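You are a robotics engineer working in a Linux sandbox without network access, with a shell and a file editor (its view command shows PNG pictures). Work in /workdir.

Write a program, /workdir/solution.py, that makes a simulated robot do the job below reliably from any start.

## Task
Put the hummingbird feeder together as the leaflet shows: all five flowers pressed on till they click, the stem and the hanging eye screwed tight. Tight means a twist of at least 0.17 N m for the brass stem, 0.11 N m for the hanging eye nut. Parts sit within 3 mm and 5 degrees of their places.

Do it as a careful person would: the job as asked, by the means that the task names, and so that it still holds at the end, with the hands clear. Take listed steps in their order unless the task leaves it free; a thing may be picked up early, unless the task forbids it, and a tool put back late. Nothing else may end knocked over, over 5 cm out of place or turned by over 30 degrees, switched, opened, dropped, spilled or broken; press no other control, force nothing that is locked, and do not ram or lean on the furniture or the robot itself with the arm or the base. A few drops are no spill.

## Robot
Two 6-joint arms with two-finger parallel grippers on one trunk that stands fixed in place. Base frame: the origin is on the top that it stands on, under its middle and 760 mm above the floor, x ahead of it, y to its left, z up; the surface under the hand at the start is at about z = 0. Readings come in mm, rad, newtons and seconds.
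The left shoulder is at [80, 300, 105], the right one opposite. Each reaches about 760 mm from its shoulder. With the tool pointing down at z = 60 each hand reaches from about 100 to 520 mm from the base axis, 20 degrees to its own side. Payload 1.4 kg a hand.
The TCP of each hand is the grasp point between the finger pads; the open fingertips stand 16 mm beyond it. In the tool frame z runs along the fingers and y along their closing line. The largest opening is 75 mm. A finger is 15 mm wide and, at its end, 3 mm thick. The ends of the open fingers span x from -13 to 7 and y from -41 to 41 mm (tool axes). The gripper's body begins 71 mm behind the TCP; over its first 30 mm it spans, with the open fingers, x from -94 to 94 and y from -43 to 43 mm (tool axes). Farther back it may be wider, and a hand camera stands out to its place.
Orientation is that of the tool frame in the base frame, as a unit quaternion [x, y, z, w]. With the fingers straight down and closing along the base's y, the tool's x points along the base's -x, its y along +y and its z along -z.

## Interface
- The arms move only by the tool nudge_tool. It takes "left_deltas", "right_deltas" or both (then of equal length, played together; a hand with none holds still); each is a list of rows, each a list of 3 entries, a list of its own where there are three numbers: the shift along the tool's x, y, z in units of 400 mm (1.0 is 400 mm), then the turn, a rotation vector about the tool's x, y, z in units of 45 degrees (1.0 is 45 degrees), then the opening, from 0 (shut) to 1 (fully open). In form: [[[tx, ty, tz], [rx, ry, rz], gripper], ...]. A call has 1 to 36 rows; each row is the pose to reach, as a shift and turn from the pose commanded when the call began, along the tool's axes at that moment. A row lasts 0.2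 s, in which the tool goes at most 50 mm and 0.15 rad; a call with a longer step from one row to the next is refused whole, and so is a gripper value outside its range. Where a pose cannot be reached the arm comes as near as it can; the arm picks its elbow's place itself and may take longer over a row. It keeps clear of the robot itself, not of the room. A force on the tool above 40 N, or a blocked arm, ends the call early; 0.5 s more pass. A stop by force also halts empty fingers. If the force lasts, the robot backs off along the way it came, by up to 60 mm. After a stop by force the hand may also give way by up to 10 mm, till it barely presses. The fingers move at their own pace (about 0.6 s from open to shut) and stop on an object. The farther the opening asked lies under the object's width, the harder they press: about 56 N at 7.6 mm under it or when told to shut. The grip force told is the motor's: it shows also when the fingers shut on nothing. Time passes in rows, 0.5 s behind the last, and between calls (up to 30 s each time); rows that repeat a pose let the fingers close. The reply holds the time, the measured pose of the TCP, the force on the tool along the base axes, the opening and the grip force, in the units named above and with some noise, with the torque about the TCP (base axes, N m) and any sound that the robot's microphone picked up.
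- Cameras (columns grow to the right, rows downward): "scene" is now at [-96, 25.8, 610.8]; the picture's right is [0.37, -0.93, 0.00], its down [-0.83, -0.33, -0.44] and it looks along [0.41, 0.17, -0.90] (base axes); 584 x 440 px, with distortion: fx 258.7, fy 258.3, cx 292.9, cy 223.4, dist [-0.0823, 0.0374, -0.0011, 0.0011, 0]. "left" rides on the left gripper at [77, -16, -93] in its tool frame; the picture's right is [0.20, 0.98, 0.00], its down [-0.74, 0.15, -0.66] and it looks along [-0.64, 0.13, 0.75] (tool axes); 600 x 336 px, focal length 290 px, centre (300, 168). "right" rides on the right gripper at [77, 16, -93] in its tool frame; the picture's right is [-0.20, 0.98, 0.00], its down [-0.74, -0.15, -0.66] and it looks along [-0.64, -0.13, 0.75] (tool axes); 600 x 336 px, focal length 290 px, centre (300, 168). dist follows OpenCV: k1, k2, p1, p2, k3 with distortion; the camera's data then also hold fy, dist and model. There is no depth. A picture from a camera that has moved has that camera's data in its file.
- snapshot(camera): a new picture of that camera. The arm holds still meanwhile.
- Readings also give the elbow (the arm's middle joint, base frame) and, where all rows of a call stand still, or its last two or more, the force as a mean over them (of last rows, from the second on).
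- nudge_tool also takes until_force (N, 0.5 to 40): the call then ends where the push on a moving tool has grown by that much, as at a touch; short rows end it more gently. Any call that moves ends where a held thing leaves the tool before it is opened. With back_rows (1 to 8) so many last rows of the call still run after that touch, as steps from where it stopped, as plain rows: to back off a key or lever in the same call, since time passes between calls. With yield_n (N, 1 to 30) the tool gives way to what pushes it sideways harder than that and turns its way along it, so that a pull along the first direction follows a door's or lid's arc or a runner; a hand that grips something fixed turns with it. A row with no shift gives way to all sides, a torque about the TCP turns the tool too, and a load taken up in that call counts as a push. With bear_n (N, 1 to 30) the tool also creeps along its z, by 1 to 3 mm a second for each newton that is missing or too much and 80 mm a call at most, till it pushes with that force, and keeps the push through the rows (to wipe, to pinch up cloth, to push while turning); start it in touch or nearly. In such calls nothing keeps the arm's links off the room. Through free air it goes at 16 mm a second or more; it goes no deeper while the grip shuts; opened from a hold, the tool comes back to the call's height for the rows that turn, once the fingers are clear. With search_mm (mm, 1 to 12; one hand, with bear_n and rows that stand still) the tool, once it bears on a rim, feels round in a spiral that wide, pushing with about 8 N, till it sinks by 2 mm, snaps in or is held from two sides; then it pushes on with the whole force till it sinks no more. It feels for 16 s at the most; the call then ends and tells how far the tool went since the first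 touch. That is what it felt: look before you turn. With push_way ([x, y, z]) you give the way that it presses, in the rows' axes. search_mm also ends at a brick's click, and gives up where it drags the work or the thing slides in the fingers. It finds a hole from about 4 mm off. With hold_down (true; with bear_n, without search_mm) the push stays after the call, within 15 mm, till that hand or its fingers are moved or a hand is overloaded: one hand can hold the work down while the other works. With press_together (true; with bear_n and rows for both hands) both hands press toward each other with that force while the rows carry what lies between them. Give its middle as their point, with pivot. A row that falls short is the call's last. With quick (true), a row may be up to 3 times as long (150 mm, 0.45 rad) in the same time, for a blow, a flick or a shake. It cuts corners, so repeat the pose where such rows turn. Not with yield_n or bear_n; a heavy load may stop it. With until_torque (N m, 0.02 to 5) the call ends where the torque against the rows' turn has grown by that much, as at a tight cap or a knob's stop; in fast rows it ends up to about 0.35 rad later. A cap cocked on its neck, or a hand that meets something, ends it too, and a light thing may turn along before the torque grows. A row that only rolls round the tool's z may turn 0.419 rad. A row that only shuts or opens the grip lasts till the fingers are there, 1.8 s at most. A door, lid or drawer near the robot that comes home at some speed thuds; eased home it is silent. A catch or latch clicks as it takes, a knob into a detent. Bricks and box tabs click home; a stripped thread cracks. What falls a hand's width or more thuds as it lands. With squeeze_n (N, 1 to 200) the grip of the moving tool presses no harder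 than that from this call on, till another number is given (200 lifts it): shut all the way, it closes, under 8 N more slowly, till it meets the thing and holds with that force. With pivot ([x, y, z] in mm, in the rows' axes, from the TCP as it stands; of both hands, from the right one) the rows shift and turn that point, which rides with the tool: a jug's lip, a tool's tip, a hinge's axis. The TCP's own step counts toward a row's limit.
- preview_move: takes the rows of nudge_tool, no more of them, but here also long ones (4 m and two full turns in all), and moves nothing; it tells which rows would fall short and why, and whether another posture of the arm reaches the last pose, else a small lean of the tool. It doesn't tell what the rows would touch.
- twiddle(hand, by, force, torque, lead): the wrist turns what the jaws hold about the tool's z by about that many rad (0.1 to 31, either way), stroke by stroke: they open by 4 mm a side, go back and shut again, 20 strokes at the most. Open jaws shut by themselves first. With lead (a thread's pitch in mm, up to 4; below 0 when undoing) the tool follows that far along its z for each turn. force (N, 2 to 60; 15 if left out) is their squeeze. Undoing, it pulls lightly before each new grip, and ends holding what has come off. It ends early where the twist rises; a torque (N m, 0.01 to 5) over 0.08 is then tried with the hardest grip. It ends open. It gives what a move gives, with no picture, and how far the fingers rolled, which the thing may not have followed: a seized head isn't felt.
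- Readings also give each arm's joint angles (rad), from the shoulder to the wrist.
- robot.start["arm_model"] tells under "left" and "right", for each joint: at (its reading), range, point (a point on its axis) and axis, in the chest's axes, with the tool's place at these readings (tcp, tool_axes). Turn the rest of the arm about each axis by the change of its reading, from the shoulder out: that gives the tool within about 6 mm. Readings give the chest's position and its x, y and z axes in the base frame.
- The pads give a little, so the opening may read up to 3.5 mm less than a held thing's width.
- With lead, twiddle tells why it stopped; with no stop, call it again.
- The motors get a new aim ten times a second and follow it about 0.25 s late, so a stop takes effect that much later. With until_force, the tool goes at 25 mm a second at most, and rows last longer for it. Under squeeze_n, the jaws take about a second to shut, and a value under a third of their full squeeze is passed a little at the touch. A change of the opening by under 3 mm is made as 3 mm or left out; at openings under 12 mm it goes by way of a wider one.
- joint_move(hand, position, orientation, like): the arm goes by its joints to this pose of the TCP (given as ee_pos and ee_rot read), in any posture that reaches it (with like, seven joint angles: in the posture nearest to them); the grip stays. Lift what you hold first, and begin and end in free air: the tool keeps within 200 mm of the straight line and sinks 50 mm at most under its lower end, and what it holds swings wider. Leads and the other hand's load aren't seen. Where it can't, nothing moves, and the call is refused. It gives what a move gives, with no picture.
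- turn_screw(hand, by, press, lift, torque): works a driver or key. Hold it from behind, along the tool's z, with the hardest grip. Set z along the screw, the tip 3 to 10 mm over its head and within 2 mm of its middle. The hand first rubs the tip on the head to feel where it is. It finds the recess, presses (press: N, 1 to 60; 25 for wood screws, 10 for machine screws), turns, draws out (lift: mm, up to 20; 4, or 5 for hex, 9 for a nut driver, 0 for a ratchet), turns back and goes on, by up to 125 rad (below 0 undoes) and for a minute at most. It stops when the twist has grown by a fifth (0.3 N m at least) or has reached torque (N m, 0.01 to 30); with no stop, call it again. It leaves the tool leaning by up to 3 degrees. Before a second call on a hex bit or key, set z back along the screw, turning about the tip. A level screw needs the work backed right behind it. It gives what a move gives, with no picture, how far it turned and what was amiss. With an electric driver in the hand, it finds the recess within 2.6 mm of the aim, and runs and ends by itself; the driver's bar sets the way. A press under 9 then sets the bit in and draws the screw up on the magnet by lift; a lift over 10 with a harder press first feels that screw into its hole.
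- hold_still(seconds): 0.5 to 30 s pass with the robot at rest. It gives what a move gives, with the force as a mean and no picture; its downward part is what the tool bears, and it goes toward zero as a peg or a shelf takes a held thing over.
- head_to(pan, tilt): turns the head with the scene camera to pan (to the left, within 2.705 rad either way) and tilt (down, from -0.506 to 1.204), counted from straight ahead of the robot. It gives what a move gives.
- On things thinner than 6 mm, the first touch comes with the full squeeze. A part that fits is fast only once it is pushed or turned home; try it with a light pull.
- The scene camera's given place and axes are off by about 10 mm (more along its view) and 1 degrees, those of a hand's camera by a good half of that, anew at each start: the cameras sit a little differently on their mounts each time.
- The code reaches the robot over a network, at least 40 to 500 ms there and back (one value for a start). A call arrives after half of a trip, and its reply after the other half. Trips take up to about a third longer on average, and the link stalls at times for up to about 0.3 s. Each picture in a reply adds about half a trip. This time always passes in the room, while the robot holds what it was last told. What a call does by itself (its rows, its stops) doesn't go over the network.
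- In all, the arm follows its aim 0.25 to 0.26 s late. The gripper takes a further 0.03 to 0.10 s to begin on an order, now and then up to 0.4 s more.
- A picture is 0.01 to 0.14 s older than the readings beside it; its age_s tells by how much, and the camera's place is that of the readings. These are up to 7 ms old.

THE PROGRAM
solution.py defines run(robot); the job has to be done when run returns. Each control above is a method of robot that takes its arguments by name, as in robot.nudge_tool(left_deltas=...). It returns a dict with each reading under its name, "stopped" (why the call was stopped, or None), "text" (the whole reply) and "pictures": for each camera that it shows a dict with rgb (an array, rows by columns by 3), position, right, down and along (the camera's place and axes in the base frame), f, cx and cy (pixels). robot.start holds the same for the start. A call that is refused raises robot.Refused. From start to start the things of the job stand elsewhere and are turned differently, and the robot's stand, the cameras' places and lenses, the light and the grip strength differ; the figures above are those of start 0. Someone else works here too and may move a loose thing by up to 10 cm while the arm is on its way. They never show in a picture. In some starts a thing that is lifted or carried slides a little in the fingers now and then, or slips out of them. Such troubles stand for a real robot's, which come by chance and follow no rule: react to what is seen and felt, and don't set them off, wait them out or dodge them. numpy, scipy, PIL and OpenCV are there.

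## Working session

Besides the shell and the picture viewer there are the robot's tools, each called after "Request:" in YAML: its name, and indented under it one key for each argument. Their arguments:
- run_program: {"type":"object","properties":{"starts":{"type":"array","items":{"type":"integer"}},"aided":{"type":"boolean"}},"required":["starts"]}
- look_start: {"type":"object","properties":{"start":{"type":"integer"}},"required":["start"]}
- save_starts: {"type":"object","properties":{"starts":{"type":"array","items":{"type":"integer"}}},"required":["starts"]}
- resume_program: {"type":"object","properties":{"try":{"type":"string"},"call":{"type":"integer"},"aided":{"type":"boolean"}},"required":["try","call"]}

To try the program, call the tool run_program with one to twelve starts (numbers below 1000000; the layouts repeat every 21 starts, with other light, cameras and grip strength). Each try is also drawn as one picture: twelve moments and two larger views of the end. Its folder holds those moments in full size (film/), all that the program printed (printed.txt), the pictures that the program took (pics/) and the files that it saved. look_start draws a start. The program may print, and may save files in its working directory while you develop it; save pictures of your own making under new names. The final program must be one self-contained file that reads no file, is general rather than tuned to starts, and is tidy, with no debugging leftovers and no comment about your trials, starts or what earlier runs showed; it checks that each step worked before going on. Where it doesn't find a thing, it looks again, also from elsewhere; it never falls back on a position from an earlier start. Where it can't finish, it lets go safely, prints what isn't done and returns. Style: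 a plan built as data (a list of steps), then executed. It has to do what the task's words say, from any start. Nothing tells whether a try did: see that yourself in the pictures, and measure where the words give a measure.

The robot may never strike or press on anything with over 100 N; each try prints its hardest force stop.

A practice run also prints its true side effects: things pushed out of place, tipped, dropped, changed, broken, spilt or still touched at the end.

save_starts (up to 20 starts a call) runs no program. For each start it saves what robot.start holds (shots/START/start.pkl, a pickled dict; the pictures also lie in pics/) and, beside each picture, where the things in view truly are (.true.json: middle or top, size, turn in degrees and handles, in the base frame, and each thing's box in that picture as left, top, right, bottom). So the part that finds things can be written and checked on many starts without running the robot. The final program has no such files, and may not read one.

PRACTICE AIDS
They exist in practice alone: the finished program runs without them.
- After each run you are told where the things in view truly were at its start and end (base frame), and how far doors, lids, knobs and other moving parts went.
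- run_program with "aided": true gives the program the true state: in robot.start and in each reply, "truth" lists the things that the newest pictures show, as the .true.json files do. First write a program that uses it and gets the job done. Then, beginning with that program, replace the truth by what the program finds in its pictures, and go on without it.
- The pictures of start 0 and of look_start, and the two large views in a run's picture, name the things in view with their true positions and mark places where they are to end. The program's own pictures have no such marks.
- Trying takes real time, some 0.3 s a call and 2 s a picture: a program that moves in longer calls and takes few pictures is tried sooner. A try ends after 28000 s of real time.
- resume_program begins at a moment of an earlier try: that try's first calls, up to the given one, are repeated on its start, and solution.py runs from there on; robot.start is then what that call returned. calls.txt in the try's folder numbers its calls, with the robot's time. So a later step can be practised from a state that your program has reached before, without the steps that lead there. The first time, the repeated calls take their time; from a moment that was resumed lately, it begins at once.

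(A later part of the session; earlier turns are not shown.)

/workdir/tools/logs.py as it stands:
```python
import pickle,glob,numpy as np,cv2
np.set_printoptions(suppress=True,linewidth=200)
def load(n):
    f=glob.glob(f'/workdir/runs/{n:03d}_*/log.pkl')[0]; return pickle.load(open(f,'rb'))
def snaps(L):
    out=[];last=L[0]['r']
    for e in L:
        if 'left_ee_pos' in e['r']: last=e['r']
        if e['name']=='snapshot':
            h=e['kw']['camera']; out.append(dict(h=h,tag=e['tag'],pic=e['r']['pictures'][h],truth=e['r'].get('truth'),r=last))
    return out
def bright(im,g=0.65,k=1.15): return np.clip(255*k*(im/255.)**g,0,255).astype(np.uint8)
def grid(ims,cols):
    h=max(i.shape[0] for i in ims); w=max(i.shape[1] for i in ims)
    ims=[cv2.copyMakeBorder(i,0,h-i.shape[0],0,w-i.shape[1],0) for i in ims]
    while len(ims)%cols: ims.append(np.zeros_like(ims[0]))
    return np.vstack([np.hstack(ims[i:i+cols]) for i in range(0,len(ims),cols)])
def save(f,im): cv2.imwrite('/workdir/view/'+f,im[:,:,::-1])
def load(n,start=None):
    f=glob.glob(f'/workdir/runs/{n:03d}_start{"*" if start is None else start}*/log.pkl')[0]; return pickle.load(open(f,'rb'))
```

```bash
cd /workdir; ls start0/pics runs/005_start7/pics runs/006_start7/pics pics | head -120; cat tools/ba2.py | head -60
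```

```text
pics:

runs/005_start7/pics:
000_left.json
000_left.png
000_right.json
000_right.png
000_scene.json
000_scene.png
114_left.json
114_left.png
116_left.json
116_left.png
119_left.json
119_left.png
121_left.json
121_left.png
123_left.json
123_left.png
126_left.json
126_left.png
130_left.json
130_left.png
132_left.json
132_left.png
135_left.json
135_left.png
137_left.json
137_left.png
139_left.json
139_left.png
144_right.json
144_right.png
147_right.json
147_right.png
149_right.json
149_right.png
151_right.json
151_right.png
154_right.json
154_right.png
156_right.json
156_right.png

runs/006_start7/pics:
000_left.json
000_left.png
000_right.json
000_right.png
000_scene.json
000_scene.png
003_left.json
003_left.png
005_left.json
005_left.png
008_left.json
008_left.png
010_left.json
010_left.png
012_left.json
012_left.png
015_left.json
015_left.png
018_right.json
018_right.png
021_right.json
021_right.png
023_right.json
023_right.png
025_right.json
025_right.png
029_left.json
029_left.png
031_left.json
031_left.png
034_left.json
034_left.png
037_left.json
037_left.png
040_left.json
040_left.png
043_left.json
043_left.png
046_left.json
046_left.png
052_right.json
052_right.png
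056_right.json
056_right.png
058_right.json
058_right.png
060_right.json
060_right.png

start0/pics:
000_left.json
000_left.png
000_right.json
000_right.png
000_scene.json
000_scene.png
import sys; sys.path.insert(0,'/workdir/tools')
from ba1 import *
def rays(uv): 
    d=np.c_[(uv[:,0]-299.5)/290,(uv[:,1]-167.5)/290,np.ones(len(uv))]; return d/np.linalg.norm(d,axis=1)[:,None]
def collect2(S,th):
    V=[]
    for s in S:
        if s['h']!='left': continue
        c,R=campose(s['pic']); X=world(th); D=[flower_centres(s['pic']['rgb']),cover_dots(s['pic']['rgb'])]
        P=proj(c,R,X); cand=[(j,D[j>=5][k,:2]) for j in range(11) for k in range(len(D[j>=5])) if np.linalg.norm(D[j>=5][k,:2]-P[j])<55]
        best=None; U=(X-c)@R; U/=np.linalg.norm(U,axis=1)[:,None]
        for a in range(len(cand)):
            for b in range(a):
                if cand[a][0]==cand[b][0]: continue
                Q,_=Rot.align_vectors(rays(np.array([cand[a][1],cand[b][1]])),U[[cand[a][0],cand[b][0]]])
                if Q.magnitude()>0.2: continue
                W=Q.apply(U); PP=np.c_[299.5+290*W[:,0]/W[:,2],167.5+290*W[:,1]/W[:,2]]
                m=[(j,u,np.linalg.norm(u-PP[j])) for j,u in cand if np.linalg.norm(u-PP[j])<9]
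                sc=sum(1-e/18 for j,u,e in m)
                if best is None or sc>best[0]: best=(sc,m)
        if best and len(best[1])>=5: V.append(dict(s=s,c=c,R=R,idx=np.array([j for j,u,e in best[1]]),uv=np.array([u for j,u,e in best[1]])))
    return V
if __name__=='__main__':
  for run,st,th in ((7,7,[321,417,-97]),(7,12,[309,429,-101])):
    th=np.r_[th,51,20.5,18.5,np.zeros(10)]
    L=load(run,st); S=snaps(L)
    if st==7: S+=snaps(load(5))+snaps(load(6))
    V=collect2(S,th); n=len(V)
    def res(x):
        t=x[:16]; I=x[16:20]; X=world(t); out=[(t[:2]-th[:2])/0.3*0.2,t[6:16]/0.3*0.2]
        for k,v in enumerate(V):
            p=x[20+6*k:26+6*k]
            out.append((pj(v['c']+p[:3],Rot.from_rotvec(p[3:]/100).as_matrix()@v['R'],X[v['idx']],I)-v['uv']).ravel())
        return np.concatenate(out)
    x0=np.r_[th,290.2,300,168,0,np.zeros(6*n)]
    r=least_squares(res,x0,loss='soft_l1',f_scale=0.3,x_scale='jac',max_nfev=40)
    e=r.fun[12:]; print(st,n,'rms med',np.median(np.abs(e)),np.percentile(np.abs(e),90)); print(r.x[:20].round(3))
    o=12
    for k,v in enumerate(V):
        m=2*len(v['idx']); v['e']=r.fun[o:o+m].reshape(-1,2); o+=m
        p=r.x[20+6*k:26+6*k]; v['p']=p
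    V=[v for v in V if np.abs(v['e']).max()<0.7]
    pickle.dump((r.x[:20],V,L[0]['r']),open(f'/tmp/ba{st}.pkl','wb'))
    print(len(V))
    for v in V[:10]:
        print(len(v['idx']),np.array(v['s']['r']['left_joint angles'])[IDX].round(2),v['p'][:3].round(1),np.degrees(v['p'][3:]/100).round(2),np.abs(v['e']).max().round(2))
```

Request:
look_start:
  start: 7

```text
time: 0.0
left_ee_pos: [396.3, 295.3, 112.6]
left_ee_rot: [-0.002, 1.0, -0.004, -0.01]
left_ft_force: [1.0, 0.4, 0.2]
left_moment: [0.04, -0.03, 0.0]
left_opening: 74.9
left_grip_force: 0.1
left_joint angles: [0.009, 0.442, 0.0, 1.339, 1.381, 1.564, 0.012]
left_elbow: [193.1, 299.1, 343.9]
right_ee_pos: [397.1, -295.4, 119.5]
right_ee_rot: [-0.005, 1.0, 0.003, -0.016]
right_ft_force: [-0.1, -0.6, 0.2]
right_moment: [0.03, -0.01, -0.02]
right_opening: 74.9
right_grip_force: 0.1
right_joint angles: [0.01, 0.459, 0.0, 1.286, 1.428, 1.564, 0.0]
right_elbow: [197.1, -299.1, 341.8]
chest position: [-0.1, 0.1, 105.0]
chest axes: [[1.0, 0.0, 0.0], [0.0, 1.0, 0.0], [0.0, 0.0, 1.0]]
head pan, tilt: [0.412, 0.911]
pictures: runs/011_start7/pics/000_scene.png, runs/011_start7/pics/000_right.png, runs/011_start7/pics/000_left.png
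```

View /workdir/runs/011_start7/pics/000_scene.png

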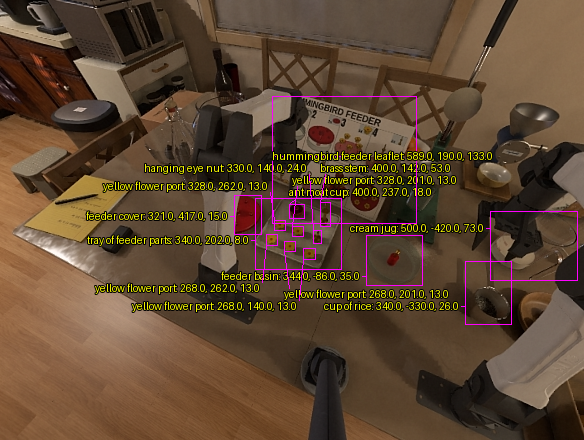

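```bash
cd /workdir; cat > /tmp/v.py <<'E'
import sys; sys.path.insert(0,'/workdir/tools')
from logs import *
S=snaps(load(6))
ims=[]
for i,s in enumerate(S[10:22]):
    im=bright(s['pic']['rgb'])[::-1,::-1].copy(); cv2.putText(im,f"{i+10} {s['tag']}",(5,20),0,0.6,(255,255,255)); ims.append(im)
save('a.png',grid(ims,3))
E
python /tmp/v.py
```

```text
(no output)
```

View /workdir/view/a.png

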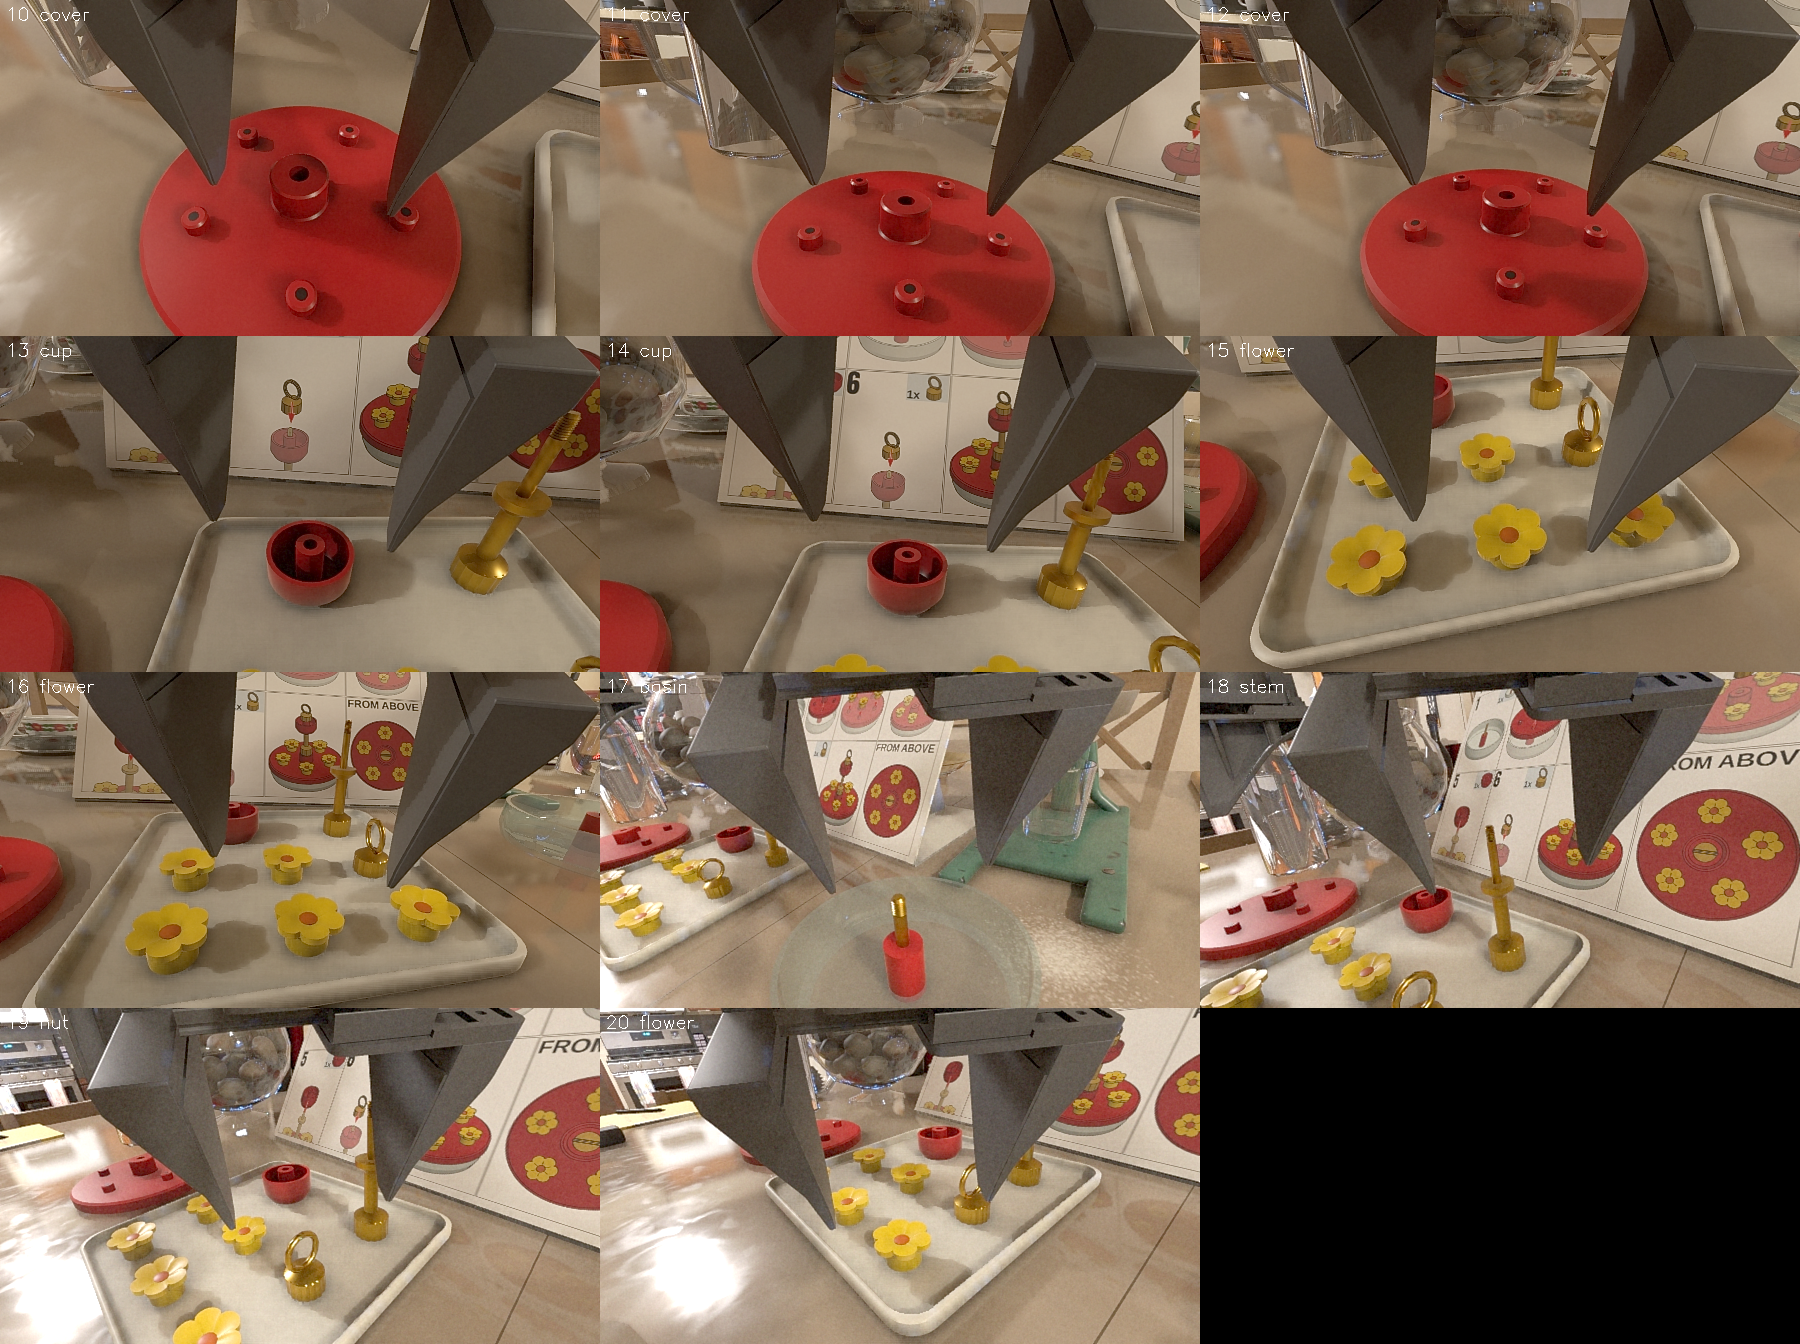

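```bash
cd /workdir; cat > /tmp/v.py <<'E'
import sys,json,pickle,numpy as np
for s in range(21):
    T={}
    for c in ('scene','left','right'):
        for t in json.load(open(f'shots/{s}/pics/000_{c}.true.json'))['things']: T[(t['name'],tuple(t['centre']))]=t
    out=[]
    for (n,c),t in T.items():
        for k,sh in (('basin','B'),('cover','C'),('moat','M'),('stem','S'),('eye','N'),('tray','T'),('leaflet','L'),('flower','f')):
            if k in n: out.append(f"{sh}({c[0]:.0f},{c[1]:.0f}"+(f",y{t['yaw']:.0f}" if sh in 'TL' or t['tilt'] else '')+(f",t{t['tilt']:.0f}" if t['tilt'] else '')+')')
    print(s,' '.join(sorted(out)))
d=pickle.load(open('shots/7/start.pkl','rb'))
print({k:v for k,v in d['pictures']['left'].items() if k!='rgb'}); print(d['arm_model']['left'])
E
python /tmp/v.py; cat runs/010_start7/calls.txt | head -5 | cut -c1-200
```

```text
0 B(217,-129) C(175,430) L(535,214,y-89) M(300,237) N(230,140) S(300,142) T(240,202,y-90) f(168,201) f(168,262) f(180,139) f(228,201) f(228,262)
1 B(271,-123) C(327,428) L(597,194,y-97) M(396,249) N(330,140) S(404,167,y125,t92) T(340,202,y-90) f(268,140) f(268,201) f(268,262) f(328,201) f(328,262)
2 B(336,-116) C(293,447) L(594,208,y-88) M(394,275) N(401,115,y-96,t90) S(395,172,y-120,t92) T(340,202,y-90) f(268,140) f(268,201) f(268,262) f(322,275) f(328,201)
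3 B(332,-73) C(325,421) L(567,210,y-89) M(392,227) N(330,140) S(400,142) T(340,202,y-90) f(268,140) f(268,201) f(275,288) f(328,201) f(328,262)
4 B(320,-123) C(297,447) L(618,208,y-84) M(398,269) S(400,142) T(340,202,y-90) f(393,204)
5 B(315,-95) C(324,429) L(613,199,y-88) M(400,237) S(400,142) T(340,202,y-90)
6 B(331,-137) C(317,421) L(583,208,y-87) M(400,237) N(330,140) S(400,142) T(340,202,y-90) f(268,201) f(268,262) f(269,126) f(328,262)
7 B(344,-86) C(321,417) L(589,190,y-97) M(400,237) N(330,140) S(400,142) T(340,202,y-90) f(268,140) f(268,201) f(268,262) f(328,201) f(328,262)
8 B(278,-118) C(319,447) L(571,214,y-88) M(405,212) N(318,129,y-80,t90) S(400,142) T(340,202,y-90) f(268,140) f(268,201) f(273,285) f(327,280) f(328,201)
9 B(263,-142) C(284,421) L(552,211,y-82) M(350,237) N(280,140) S(337,170,y-20,t92) T(290,202,y-90) f(218,201) f(218,262) f(278,201) f(278,262)
10 B(272,-150) C(337,411) L(613,212,y-84) M(397,216) N(354,135,y127,t90) S(400,142) T(340,202,y-90) f(268,140) f(268,201) f(268,262) f(328,201) f(328,262)
11 B(185,-134) C(218,435) L(512,219,y-90) M(300,237) N(230,140) S(294,163,y64,t92) T(240,202,y-90) f(167,112) f(168,201) f(168,262) f(220,269) f(228,201)
12 B(308,-121) C(309,429) L(596,213,y-86) M(400,237) N(330,140) S(400,142) T(340,202,y-90) f(268,140) f(268,201) f(268,262) f(328,201) f(328,262)
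13 B(302,-139) C(309,410) L(604,199,y-92) M(406,212) N(330,140) S(400,142) T(340,202,y-90) f(268,140) f(268,201) f(268,262) f(321,249) f(375,277)
14 B(265,-91) C(300,431) L(573,222,y-91) M(400,237) N(350,123,y122,t90) S(400,142) T(340,202,y-90) f(268,140) f(268,201) f(268,262) f(328,201) f(339,253)
15 B(293,-133) C(316,440) L(618,204,y-84) M(400,237) N(330,140) S(407,189,y20,t91) T(340,202,y-90) f(268,140) f(268,262) f(316,183) f(328,262) f(397,118)
16 B(325,-132) C(316,425) L(589,213,y-85) M(401,215) N(328,121) S(370,166,y104,t92) T(339,182,y-92) f(267,184) f(269,245) f(327,182) f(329,243)
17 B(331,-95) C(282,443) L(606,206,y-91) M(407,270) N(322,128,y109,t90) S(400,142) T(340,202,y-90) f(268,140) f(268,201) f(268,262) f(328,262) f(343,193)
18 B(273,-94) C(313,428) L(599,189,y-87) M(408,214) N(336,135) S(405,141) T(341,197,y-86) f(265,252) f(269,191) f(273,131) f(325,256) f(329,195)
19 B(293,-99) C(269,411) L(556,207,y-86) M(350,237) S(350,142) T(290,202,y-90) f(218,262)
20 B(264,-117) C(253,433) L(537,202,y-91) M(350,237) N(280,140) S(350,142) T(290,202,y-90) f(218,201) f(218,262) f(278,201) f(278,262)
{'position': array([320.4, 280.2, 206.1]), 'right': array([-0.205 ,  0.9787, -0.0015]), 'down': array([0.7508, 0.1583, 0.6413]), 'along': array([ 0.6279,  0.1304, -0.7673]), 'f': 290.2, 'cx': 300.0, 'cy': 168.0, 'age_s': 0.038}
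{'at': [0.00925, 0.44087, 0.00017, 1.33814, 1.38125, 1.56451, 0.01292], 'range': [[-2.58309, 3.01942], [-1.53589, 2.05949], [0.0, 0.0], [0.03491, 3.05433], [-1.53589, 1.53589], [0.03491, 3.10669], [-2.05949, 2.05949]], 'point': [[60.0, 300.0, -40.9], [80.0, 299.8, 0.0], [80.0, 299.8, 0.0], [192.7, 298.8, 238.8], [444.8, 296.4, 246.8], [482.9, 296.1, 172.1], [442.7, 296.2, 137.6]], 'axis': [[0.0, 0.0, -1.0], [0.0092, 1.0, 0.0], [0.0, 0.0, 0.0], [0.0092, 1.0, 0.0], [0.0092, 1.0, 0.0], [0.9998, -0.0092, -0.0186], [0.0186, 0.0062, 0.9998]], 'slides': [False, False, False, False, False, False, False], 'tcp': [396.3, 295.3, 7.4], 'tool_axes': [[-0.9998, -0.0036, 0.0187], [-0.0037, 1.0, -0.0061], [-0.0186, -0.0062, -0.9998]]}
1 2.4 s nudge_tool
2 5.5 s nudge_tool
3 6.4 s joint_move
4 7.6 s nudge_tool
5 8.8 s nudge_tool
```

```bash
mkdir -p /workdir/src; cd /workdir/src; cat > a_base.py <<'E'
import cv2
import numpy as np
from scipy import ndimage as ndi
from scipy.spatial import cKDTree
from scipy.spatial.transform import Rotation

# ---------------------------------------------------------------- geometry (mm, degrees)

UP = np.array([0.0, 0.0, 1.0])


def unit(v):
    v = np.asarray(v, float)
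    return v / np.maximum(np.linalg.norm(v, axis=-1, keepdims=True), 1e-12)


def spin(axis, degrees):
    return cv2.Rodrigues(np.radians(degrees) * np.asarray(axis, float))[0]


def rotvec(matrix):
    return Rotation.from_matrix(matrix).as_rotvec()


def pose(rotation=np.eye(3), position=(0, 0, 0)):
    out = np.eye(4)
    out[:3, :3], out[:3, 3] = rotation, position
    return out


def inverse(t):
    return pose(t[:3, :3].T, -t[:3, :3].T @ t[:3, 3])


def carry(t, points):
    return np.asarray(points, float) @ t[:3, :3].T + t[:3, 3]


def shifted(t, offset):
    return pose(t[:3, :3], t[:3, 3] + offset)


def turned(t, axis, degrees, about):
    r = spin(axis, degrees)
    return pose(r, about - r @ about) @ t


def between(a, b, share):
    w = rotvec(a[:3, :3].T @ b[:3, :3])
    return pose(a[:3, :3] @ spin(np.degrees(w), share), a[:3, 3] + share * (b[:3, 3] - a[:3, 3]))


def heading(degrees):
    return np.array([np.cos(np.radians(degrees)), np.sin(np.radians(degrees)), 0.0])


def bearing(v):
    return np.degrees(np.arctan2(v[1], v[0]))


def wrap(degrees):
    return (degrees + 180) % 360 - 180


def hand_rotation(azimuth, tilt, lean=0.0):
    """Camera facing along the azimuth, fingers tilted forward from straight down."""
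    down = np.diag([-1.0, 1.0, -1.0])
    return spin(UP, azimuth) @ spin([0, 1, 0], -tilt) @ spin([1, 0, 0], lean) @ down


def solve(residuals, x, scale, rounds=10):
    """Robust least squares; returns the solution and its residuals."""
    def cost(r):
        return np.log1p((r / scale) ** 2).sum()

    x = np.array(x, float)
    r = residuals(x)
    for _ in range(rounds):
        jac = np.stack([(residuals(x + 1e-4 * e) - r) / 1e-4 for e in np.eye(len(x))], 1)
        weighted = jac / (1 + (r / scale) ** 2)[:, None]
        step = np.linalg.solve(weighted.T @ jac + 1e-9 * np.eye(len(x)), weighted.T @ r)
        for share in (1, 0.4, 0.1):
            trial = residuals(x - share * step)
            if cost(trial) < cost(r):
                break
        else:
            break
        gain = cost(r) - cost(trial)
        x, r = x - share * step, trial
        if gain < 1e-4 * cost(r):
            break
    return x, r


E
cat > b_arm.py <<'E'
# ---------------------------------------------------------------- the arm

JOINTS = [0, 1, 3, 4, 5, 6]
FRICTION_LAG = np.array([5, 8, 9, 6.5, 6, 7.5]) * 1e-3
SHAKE = (2.4, -2.2, 2, -1.8, 1.6, -1.4, 1.3, -1.2, 1.1, -1, 0.9, -0.8, 0.7, -0.5, 0)
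SHAKE_WAY = np.array([1, 1, -1, 1, 1, 1])
FULL_OPENING = 75.0
TIP = 14.6
CAMERA_MOUNT = pose(Rotation.from_matrix(np.array(
    [[0.2028, 0.9792, 0], [-0.7383, 0.153, -0.6569], [-0.6433, 0.133, 0.754]]).T).as_matrix(),
    [77.4, -15.9, -92.6])
FOCAL, CENTRE = 290.2, np.array([299.5, 167.5])

# What calibration finds: joint offsets 2 to 6, base height, camera shift and turn, focal length.
OFFSETS, HEIGHT, CAMERA = slice(0, 5), 5, slice(6, 13)
ERROR_SPREAD = np.array([1.5, 1.5, 3, 3, 3, 6, 4, 4, 7, 0.6, 0.6, 0.6, 3])


class Trouble(Exception):
    """A step did not go as it should."""


class Camera:
    def __init__(self, tool, error):
        e = error[CAMERA]
        self.pose = tool @ CAMERA_MOUNT @ pose(spin(e[3:6], 1), e[:3])
        self.position, self.focal = self.pose[:3, 3], FOCAL + e[6]

    def local(self, points):
        return (np.asarray(points, float) - self.position) @ self.pose[:3, :3]

    def project(self, points):
        p = self.local(points)
        return CENTRE + self.focal * p[..., :2] / np.maximum(p[..., 2:], 1.0)

    def rays(self, pixels):
        p = (np.asarray(pixels, float) - CENTRE) / self.focal
        return np.concatenate([p, np.ones_like(p[..., :1])], -1) @ self.pose[:3, :3].T

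    def at_height(self, pixels, z):
        rays = self.rays(pixels)
        reach = (z - self.position[2]) / np.minimum(rays[..., 2], -1e-3)
        return self.position + rays * reach[..., None]


class Arm:
    """The left arm, moved by true poses: its calibration stands between them and the motors."""

    def __init__(self, robot):
        self.robot, self.reply = robot, robot.start
        model = robot.start["arm_model"]["left"]
        chest = np.array(robot.start["chest position"])
        self.rest = np.array(model["at"])[JOINTS]
        self.limits = np.array(model["range"])[JOINTS]
        self.points = np.array(model["point"])[JOINTS] + chest
        self.axes = unit(np.array(model["axis"])[JOINTS])
        self.home = pose(Rotation.from_matrix(np.array(model["tool_axes"]).T).as_matrix(),
                         np.array(model["tcp"]) + chest)
        self.error = np.zeros(len(ERROR_SPREAD))
        self.command = self.forward(self.joints())
        self.opening = FULL_OPENING

    def forward(self, q, jacobian=False):
        t, points, axes = np.eye(4), [], []
        for point, axis, angle in zip(self.points, self.axes, np.degrees(q - self.rest)):
            points.append(carry(t, point))
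            axes.append(t[:3, :3] @ axis)
            r = spin(axis, angle)
            t = t @ pose(r, point - r @ point)
        t = t @ self.home
        if jacobian:
            return t, np.vstack([np.cross(axes, t[:3, 3] - points).T, 200 * np.array(axes).T])
        return t

    def offsets(self, error):
        return np.radians(np.r_[0, error[OFFSETS]])

    def joints_for(self, target, near=None):
        """Joint readings at which the tool truly has this pose, or None if out of reach."""
        target = shifted(target, -self.error[HEIGHT] * UP)
        if near is None:
            q = self.rest.copy()
            q[0] = -np.radians(self.outward(target[:3, 3]))
        else:
            q = near + self.offsets(self.error)
        for _ in range(40):
            t, jac = self.forward(q, True)
            miss = np.r_[target[:3, 3] - t[:3, 3], 200 * rotvec(target[:3, :3] @ t[:3, :3].T)]
            if np.abs(miss).max() < 0.01:
                q = q - self.offsets(self.error)
                return q if self.leeway(q) > 0.03 else None
            step = np.linalg.solve(jac.T @ jac + 25 * np.eye(6), jac.T @ miss)
            q = q + step * min(1, 0.4 / np.abs(step).max())
        return None

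    def leeway(self, q):
        return min((q - self.limits[:, 0]).min(), (self.limits[:, 1] - q).min())

    def outward(self, point):
        return bearing(np.asarray(point)[:2] - self.points[0, :2])

    def joints(self):
        return np.array(self.reply["left_joint angles"])[JOINTS]

    def read_pose(self):
        return pose(self.forward(self.joints())[:3, :3], self.reply["left_ee_pos"])

    def correct(self, read, q, error=None):
        error = self.error if error is None else error
        true = self.forward(q + self.offsets(error)) @ inverse(self.forward(q)) @ read
        return shifted(true, error[HEIGHT] * UP)

    def where(self):
        return self.correct(self.read_pose(), self.joints())

    def width(self):
        return self.reply["left_opening"]

    def force(self):
        return np.array(self.reply["left_ft_force"])

    def play(self, postures, opening=None, **options):
        """Sends joint postures as rows of tool poses."""
        self.opening = self.opening if opening is None else opening
        heard = ""
        for first in range(0, len(postures), 36):
            poses = [self.forward(q) for q in postures[first:first + 36]]
            steps = [inverse(self.command) @ t for t in poses]
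            rows = [[(s[:3, 3] / 400).tolist(), (rotvec(s[:3, :3]) / (np.pi / 4)).tolist(),
                     float(self.opening / FULL_OPENING)] for s in steps]
            self.reply = self.robot.nudge_tool(left_deltas=rows, **options)
            heard += self.reply["text"]
            if self.reply["stopped"]:
                self.command = self.read_pose()
                break
            self.command = poses[-1]
        return heard

    def track(self, waypoints, step=30.0, start=None):
        """Joint postures along straight lines through true poses, or None if out of reach."""
        q = self.joints()
        here = self.correct(self.command, q) if start is None else start
        postures = []
        for goal in waypoints:
            far = np.linalg.norm(goal[:3, 3] - here[:3, 3])
            angle = np.linalg.norm(rotvec(here[:3, :3].T @ goal[:3, :3]))
            count = int(max(1, np.ceil(far / step), np.ceil(angle / min(0.11, step / 120))))
            for i in range(count):
                q = self.joints_for(between(here, goal, (i + 1) / count), q)
                if q is None:
                    return None
                postures.append(q)
            postures.append(q)
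            here = goal
        return postures

    def move(self, *waypoints, opening=None, step=30.0, settle=False, **options):
        """Moves through true poses. Settling shakes the joints' friction off in free air."""
        postures = self.track(waypoints, step)
        if postures is None:
            raise Trouble("a pose is out of reach")
        ahead = np.diff([self.joints()] + postures, axis=0)
        lead = np.zeros(6)
        for i, change in enumerate(ahead):
            lead = np.where(np.abs(change) > 1e-4, np.sign(change), lead)
            goal, postures[i] = postures[i], postures[i] + lead * FRICTION_LAG
        if settle:
            postures += [goal + a * SHAKE_WAY * FRICTION_LAG for a in SHAKE]
        heard = self.play(postures, opening, **options)
        if settle and not self.reply["stopped"]:
            self.command = self.read_pose()
        return heard

    def grip(self, opening, **options):
        self.opening = opening
        row = [[0, 0, 0], [0, 0, 0], float(opening / FULL_OPENING)]
        self.reply = self.robot.nudge_tool(left_deltas=[row] * 3, **options)
        return self.width()

    def look(self):
        picture = self.robot.snapshot(camera="left")["pictures"]["left"]
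        axes = np.array([picture["right"], picture["down"], picture["along"]]).T
        camera = pose(Rotation.from_matrix(axes).as_matrix(), picture["position"])
        return View(self, picture["rgb"], camera @ inverse(CAMERA_MOUNT))


E
cat > c_vision.py <<'E'
# ---------------------------------------------------------------- pictures

# One finger's outline in the tool frame, y counted from its pad.
FINGER = np.array([[6.18, 3.12, 14.61], [6.53, 7.57, -11.75], [7.0, 23.16, -50],
                   [6.18, 0, 14.61], [-5.92, 0, 14.61], [-47.68, 2.52, -31]])
FINGER_EDGES = ((0, 1, 8, 1), (1, 2, 10, 1), (3, 4, 3, -1), (4, 5, 14, -1))
FLOWER_EYE_Z, SPIGOT_Z = 18.5, 20.5


def sample(image, pixels):
    p = np.asarray(pixels, np.float32)
    flat = p.reshape(-1, p.shape[-2], 2) if p.ndim > 2 else p[None]
    out = cv2.remap(image, flat[..., 0], flat[..., 1], cv2.INTER_LINEAR, borderMode=cv2.BORDER_REPLICATE)
    return out.reshape(p.shape[:-1] + image.shape[2:])


def blur(image, sigma):
    return cv2.GaussianBlur(image.astype(np.float32), (0, 0), sigma)


def find_edges(image, pixels, normals, reach):
    """Where the image rises most steeply along each normal, and how steeply."""
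    t = np.arange(-reach - 1, reach + 1.01, 0.5)
    v = sample(image, pixels[:, None] + normals[:, None] * t[None, :, None])
    g = v[:, 2:] - v[:, :-2]
    g, t = 0.25 * g[:, :-2] + 0.5 * g[:, 1:-1] + 0.25 * g[:, 2:], t[2:-2]
    k, i = np.clip(g.argmax(1), 1, len(t) - 2), np.arange(len(pixels))
    a, b, c = g[i, k - 1], g[i, k], g[i, k + 1]
    at = t[k] + 0.5 * np.clip(0.5 * (a - c) / np.minimum(a - 2 * b + c, -1e-9), -0.5, 0.5)
    return pixels + normals * at[:, None], b * ((b >= a) & (b >= c))


class View:
    """A hand picture with the readings it was taken at."""

    def __init__(self, arm, rgb, read):
        self.arm, self.rgb, self.read = arm, rgb, read
        self.q, self.width = arm.joints(), arm.width()

    def tool(self, error=None):
        return self.arm.correct(self.read, self.q, error)

    def camera(self, error=None):
        return Camera(self.tool(error), self.arm.error if error is None else error)


def flower_eyes(rgb):
    """Orange discs with yellow all round: column, row and area of each."""
    f = blur(rgb, 0.6)
    red = f[..., 0] + 1
    g, b = f[..., 1] / red, f[..., 2] / red
    yellow = (g > 0.62) & (g < 1.0) & (b < 0.42) & (red > 50)
    labels, _ = ndi.label((g > 0.25) & (g < 0.6) & (b < 0.42) & (red > 40))
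    out = []
    for i, (rows, cols) in enumerate(ndi.find_objects(labels)):
        y0, y1, x0, x1 = rows.start - 4, rows.stop + 4, cols.start - 4, cols.stop + 4
        if min(y0, x0) < 0 or y1 > rgb.shape[0] or x1 > rgb.shape[1]:
            continue
        disc = labels[y0:y1, x0:x1] == i + 1
        if not 12 <= disc.sum() < 1500:
            continue
        gap = ndi.distance_transform_edt(~disc)
        ring = (gap > 1.5) & (gap <= 3)
        if yellow[y0:y1, x0:x1][ring].mean() < 0.8:
            continue
        patch = g[y0:y1, x0:x1]
        high, low = np.median(patch[ring]), np.percentile(patch[disc], 25)
        w = np.clip(((high - patch) / (high - low) - 0.15) / 0.7, 0, 1) * (gap <= 2)
        y, x = ndi.center_of_mass(w)
        out.append((x0 + x, y0 + y, w.sum()))
    return np.array(out).reshape(-1, 3)


def cover_dots(rgb):
    """Small dark spots on red: column, row and contrast of each."""
    f, g = rgb.astype(np.float32), blur(rgb, 1.0)
    red = (g[..., 1] < 0.6 * g[..., 0]) & (g[..., 0] > 25) & (np.abs(g[..., 1] - g[..., 2]) < 0.15 * g[..., 0])
    red = ndi.binary_erosion(ndi.binary_fill_holes(red), iterations=2)
    c = f[..., 0] - (f[..., 1] + f[..., 2]) / 2
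    near, wide = blur(c, 1.2), blur(c, 3.0)
    dark = (wide - near) / (np.abs(wide) + 8)
    out = []
    for y, x in zip(*np.nonzero((dark == ndi.maximum_filter(dark, 7)) & (dark > 0.13) & red)):
        if min(x, y, rgb.shape[1] - 1 - x, rgb.shape[0] - 1 - y) < 6:
            continue
        w = np.clip(dark[y - 5:y + 6, x - 5:x + 6] - 0.4 * dark[y, x], 0, None)
        labels, _ = ndi.label(w > 0)
        dy, dx = ndi.center_of_mass(w * (labels == labels[5, 5]))
        out.append((x - 5 + dx, y - 5 + dy, dark[y, x]))
    return np.array(out).reshape(-1, 3)


# ---------------------------------------------------------------- calibration

def finger_outline(width, camera):
    """Points on the open fingers' outline in the tool frame, their pixels and outward normals."""
    points, ways = [], []
    for side in (1, -1):
        corners = (FINGER + [0, width / 2, 0]) * [1, side, 1]
        for a, b, count, sense in FINGER_EDGES:
            share = (np.arange(count) + 0.8) / (count + 0.6)
            points.append(corners[a] + share[:, None] * (corners[b] - corners[a]))
            ways.append(np.tile((corners[b] - corners[a]) * side * sense, (count, 1)))
    points = np.concatenate(points)
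    pixels = camera.project(points)
    along = unit(camera.project(points + 1e-3 * np.concatenate(ways)) - pixels)
    return points, pixels, np.c_[-along[:, 1], along[:, 0]]


def fit_mount(views):
    """Finds the camera's place on the hand from the fingers. Returns it and the edges used."""
    images = [np.log(blur(v.rgb[..., 0], 0.6) + 25) for v in views]
    soft = [blur(image, 1.5) for image in images]
    grid = np.mgrid[-14:14.1, -14:14.1].reshape(2, -1).T
    best, error = -np.inf, None
    for depth in range(-24, 25, 4):
        trial = np.zeros(len(ERROR_SPREAD))
        trial[CAMERA][2] = depth
        camera, total = Camera(np.eye(4), trial), 0
        for view, image in zip(views, soft):
            points, pixels, normals = finger_outline(view.width, camera)
            moved = pixels - grid[:, None] * FOCAL / camera.local(points)[None, :, 2:]
            rise = sample(image, moved + 2 * normals) - sample(image, moved - 2 * normals)
            total = total + np.clip(rise, -0.1, 0.25).sum(1)
        if total.max() > best:
            trial[CAMERA][:2] = grid[total.argmax()]
            best, error = total.max(), trial
    for reach in (6, 4, 2, 2):
        found = []
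        for view, image in zip(views, images):
            points, pixels, normals = finger_outline(view.width, Camera(np.eye(4), error))
            pixels, rise = find_edges(image, pixels, normals, reach)
            found.append(np.c_[points, pixels, normals][rise > 0.04])
        edges = np.concatenate(found)
        error, _ = solve(lambda e: np.r_[finger_misfit(edges, e), 0.3 * e / ERROR_SPREAD], error, 0.5, 5)
    return error, edges


def finger_misfit(edges, error):
    miss = Camera(np.eye(4), error).project(edges[:, :3]) - edges[:, 3:5]
    return (miss * edges[:, 5:]).sum(1) * min(1, np.sqrt(70 / len(edges)))


def calibrate(arm, views):
    """Finds the errors with which flower eyes and spigot dots stay put from view to view."""
    error, edges = fit_mount(views)
    for view in views:
        if not hasattr(view, "marks"):
            eyes, dots = flower_eyes(view.rgb), cover_dots(view.rgb)
            view.marks = np.r_[np.c_[eyes[:, :2], np.full(len(eyes), FLOWER_EYE_Z)],
                               np.c_[dots[:, :2], np.full(len(dots), SPIGOT_Z)]]
    owner = np.concatenate([np.full(len(v.marks), i) for i, v in enumerate(views)])

    def spots(e):
        return np.concatenate([v.camera(e).at_height(v.marks[:, :2], v.marks[:, 2]) for v in views])

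    for gate in (24, 16, 10, 6, 3, 2):
        p = spots(error)
        near = np.linalg.norm(p - np.array([v.camera(error).position for v in views])[owner], axis=1) < 420
        gap = np.linalg.norm(p[:, None] - p[None], axis=2)
        same = (np.abs(p[:, None, 2] - p[None, :, 2]) < 0.5) & near[:, None] & near[None]
        first, second = np.nonzero((gap < gate) & same & (owner[:, None] < owner[None]))
        weight = 1 / np.sqrt(np.bincount(np.r_[first, second], minlength=len(p))[first] + 1.0)

        def residuals(e):
            p = spots(e)
            return np.r_[((p[first] - p[second])[:, :2] * weight[:, None]).ravel() * 6 / gate ** 0.7,
                         finger_misfit(edges, e), 0.3 * e / ERROR_SPREAD]

        error, _ = solve(residuals, error, 1.0, 4)
    arm.error = error
    p = spots(error)
    return len(set(first) | set(second)), np.median(np.linalg.norm(p[first] - p[second], axis=1))


E
cd /workdir; python - <<'E'
import pickle
d=pickle.load(open('shots/7/start.pkl','rb')); print(list(d.keys()))
E
cat > tools/harness.py <<'E'
"""dev harness: logging robot + loader of the concatenated sources"""
import sys,glob,pickle,types,time,traceback,numpy as np
np.set_printoptions(suppress=True,linewidth=200,precision=2)
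def source(upto='z'):
    return ''.join(open(f).read() for f in sorted(glob.glob('/workdir/src/[a-z]_*.py')) if f.split('/')[-1][0]<=upto)
def build():
    m=types.ModuleType('feeder'); sys.modules['feeder']=m
    for f in sorted(glob.glob('/workdir/src/[a-z]_*.py')): exec(compile(open(f).read(),f,'exec'),m.__dict__)
    return m
KEYS=('time:','left_','right_','chest','head pan','left joints allow','right joints allow','truth')
def extra(r): return ' | '.join(l for l in r['text'].split('\n') if l.strip() and not l.startswith(KEYS))[:500]
class Logged:
    def __init__(s,robot): s._r=robot; s.start=robot.start; s.Refused=robot.Refused; s.log=[]; s.n=0; s.last=robot.start
    def __getstate__(s): return {'n':s.n}
    def __getattr__(s,name):
        if name.startswith('_'): raise AttributeError(name)
        def call(**kw):
            s.n+=1
            r=getattr(s._r,name)(**kw); s.last=r
            s.log.append(dict(n=s.n,name=name,kw=kw,r={k:v for k,v in r.items() if k!='pictures'})); return r
        return call
def dump(name,obj): pickle.dump(obj,open(name,'wb'))
def get(run,name,start='*'): return pickle.load(open(glob.glob(f'/workdir/runs/{run:03d}_start{start}/{name}')[0],'rb'))
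E
cat > solution.py <<'E'
import sys; sys.path.insert(0,'/workdir/tools')
from harness import *
F=build(); globals().update({k:v for k,v in F.__dict__.items() if not k.startswith('__')})
def run(robot):
    R=Logged(robot); arm=Arm(R); views=[]; truth=[]
    def aim(target,dist,az,tilt,lean,px=(300,95)):
        r=hand_rotation(az,tilt,lean); c=Camera(pose(r),arm.error)
        return pose(r,np.array(target)-c.position-dist*unit(c.rays(np.array(px,float))))
    def shot(T):
        if arm.joints_for(T) is None: print('unreachable',T[:3,3]); return
        arm.move(T,settle=True); views.append(arm.look()); truth.append(R.last.get('truth'))
    try:
        h=arm.where(); arm.move(pose(hand_rotation(0,8),[330,290,150]))
        shot(pose(hand_rotation(-20,5),[220,240,160]))
        shot(pose(hand_rotation(15,5),[240,360,160]))
        v=views[0]; e=flower_eyes(v.rgb); P=v.camera().at_height(e[:,:2],18.5); P=P[P[:,0]<450]; tray=np.median(P,0)
        v=views[1]; e=cover_dots(v.rgb); P=v.camera().at_height(e[:,:2],20.5); P=P[(P[:,0]<430)&(P[:,1]>330)]; cov=np.median(P,0); print(tray,cov)
        for tg,L in ((cov,((250,-40,5,0),(235,40,0,0),(260,0,25,15))),(tray,((260,50,15,-10),(235,0,0,0),(290,0,25,-20),(250,-50,10,15),(270,-20,20,20)))):
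            for dist,daz,tilt,lean in L:
                shot(aim(tg,dist,arm.outward(tg)+daz,tilt,lean))
        t=time.time(); print(calibrate(arm,views),arm.error,time.time()-t)
        for v in views: print(v.tool()[:3,3],end=' ')
    finally:
        dump('views.pkl',(arm,views,truth)); dump('log.pkl',R.log)
E
```

```text
['stopped', 'text', 'time', 'left_ee_pos', 'left_ee_rot', 'left_ft_force', 'left_moment', 'left_opening', 'left_grip_force', 'left_joint angles', 'left_elbow', 'right_ee_pos', 'right_ee_rot', 'right_ft_force', 'right_moment', 'right_opening', 'right_grip_force', 'right_joint angles', 'right_elbow', 'chest position', 'chest axes', 'head pan, tilt', 'pictures', 'arm_model']
```

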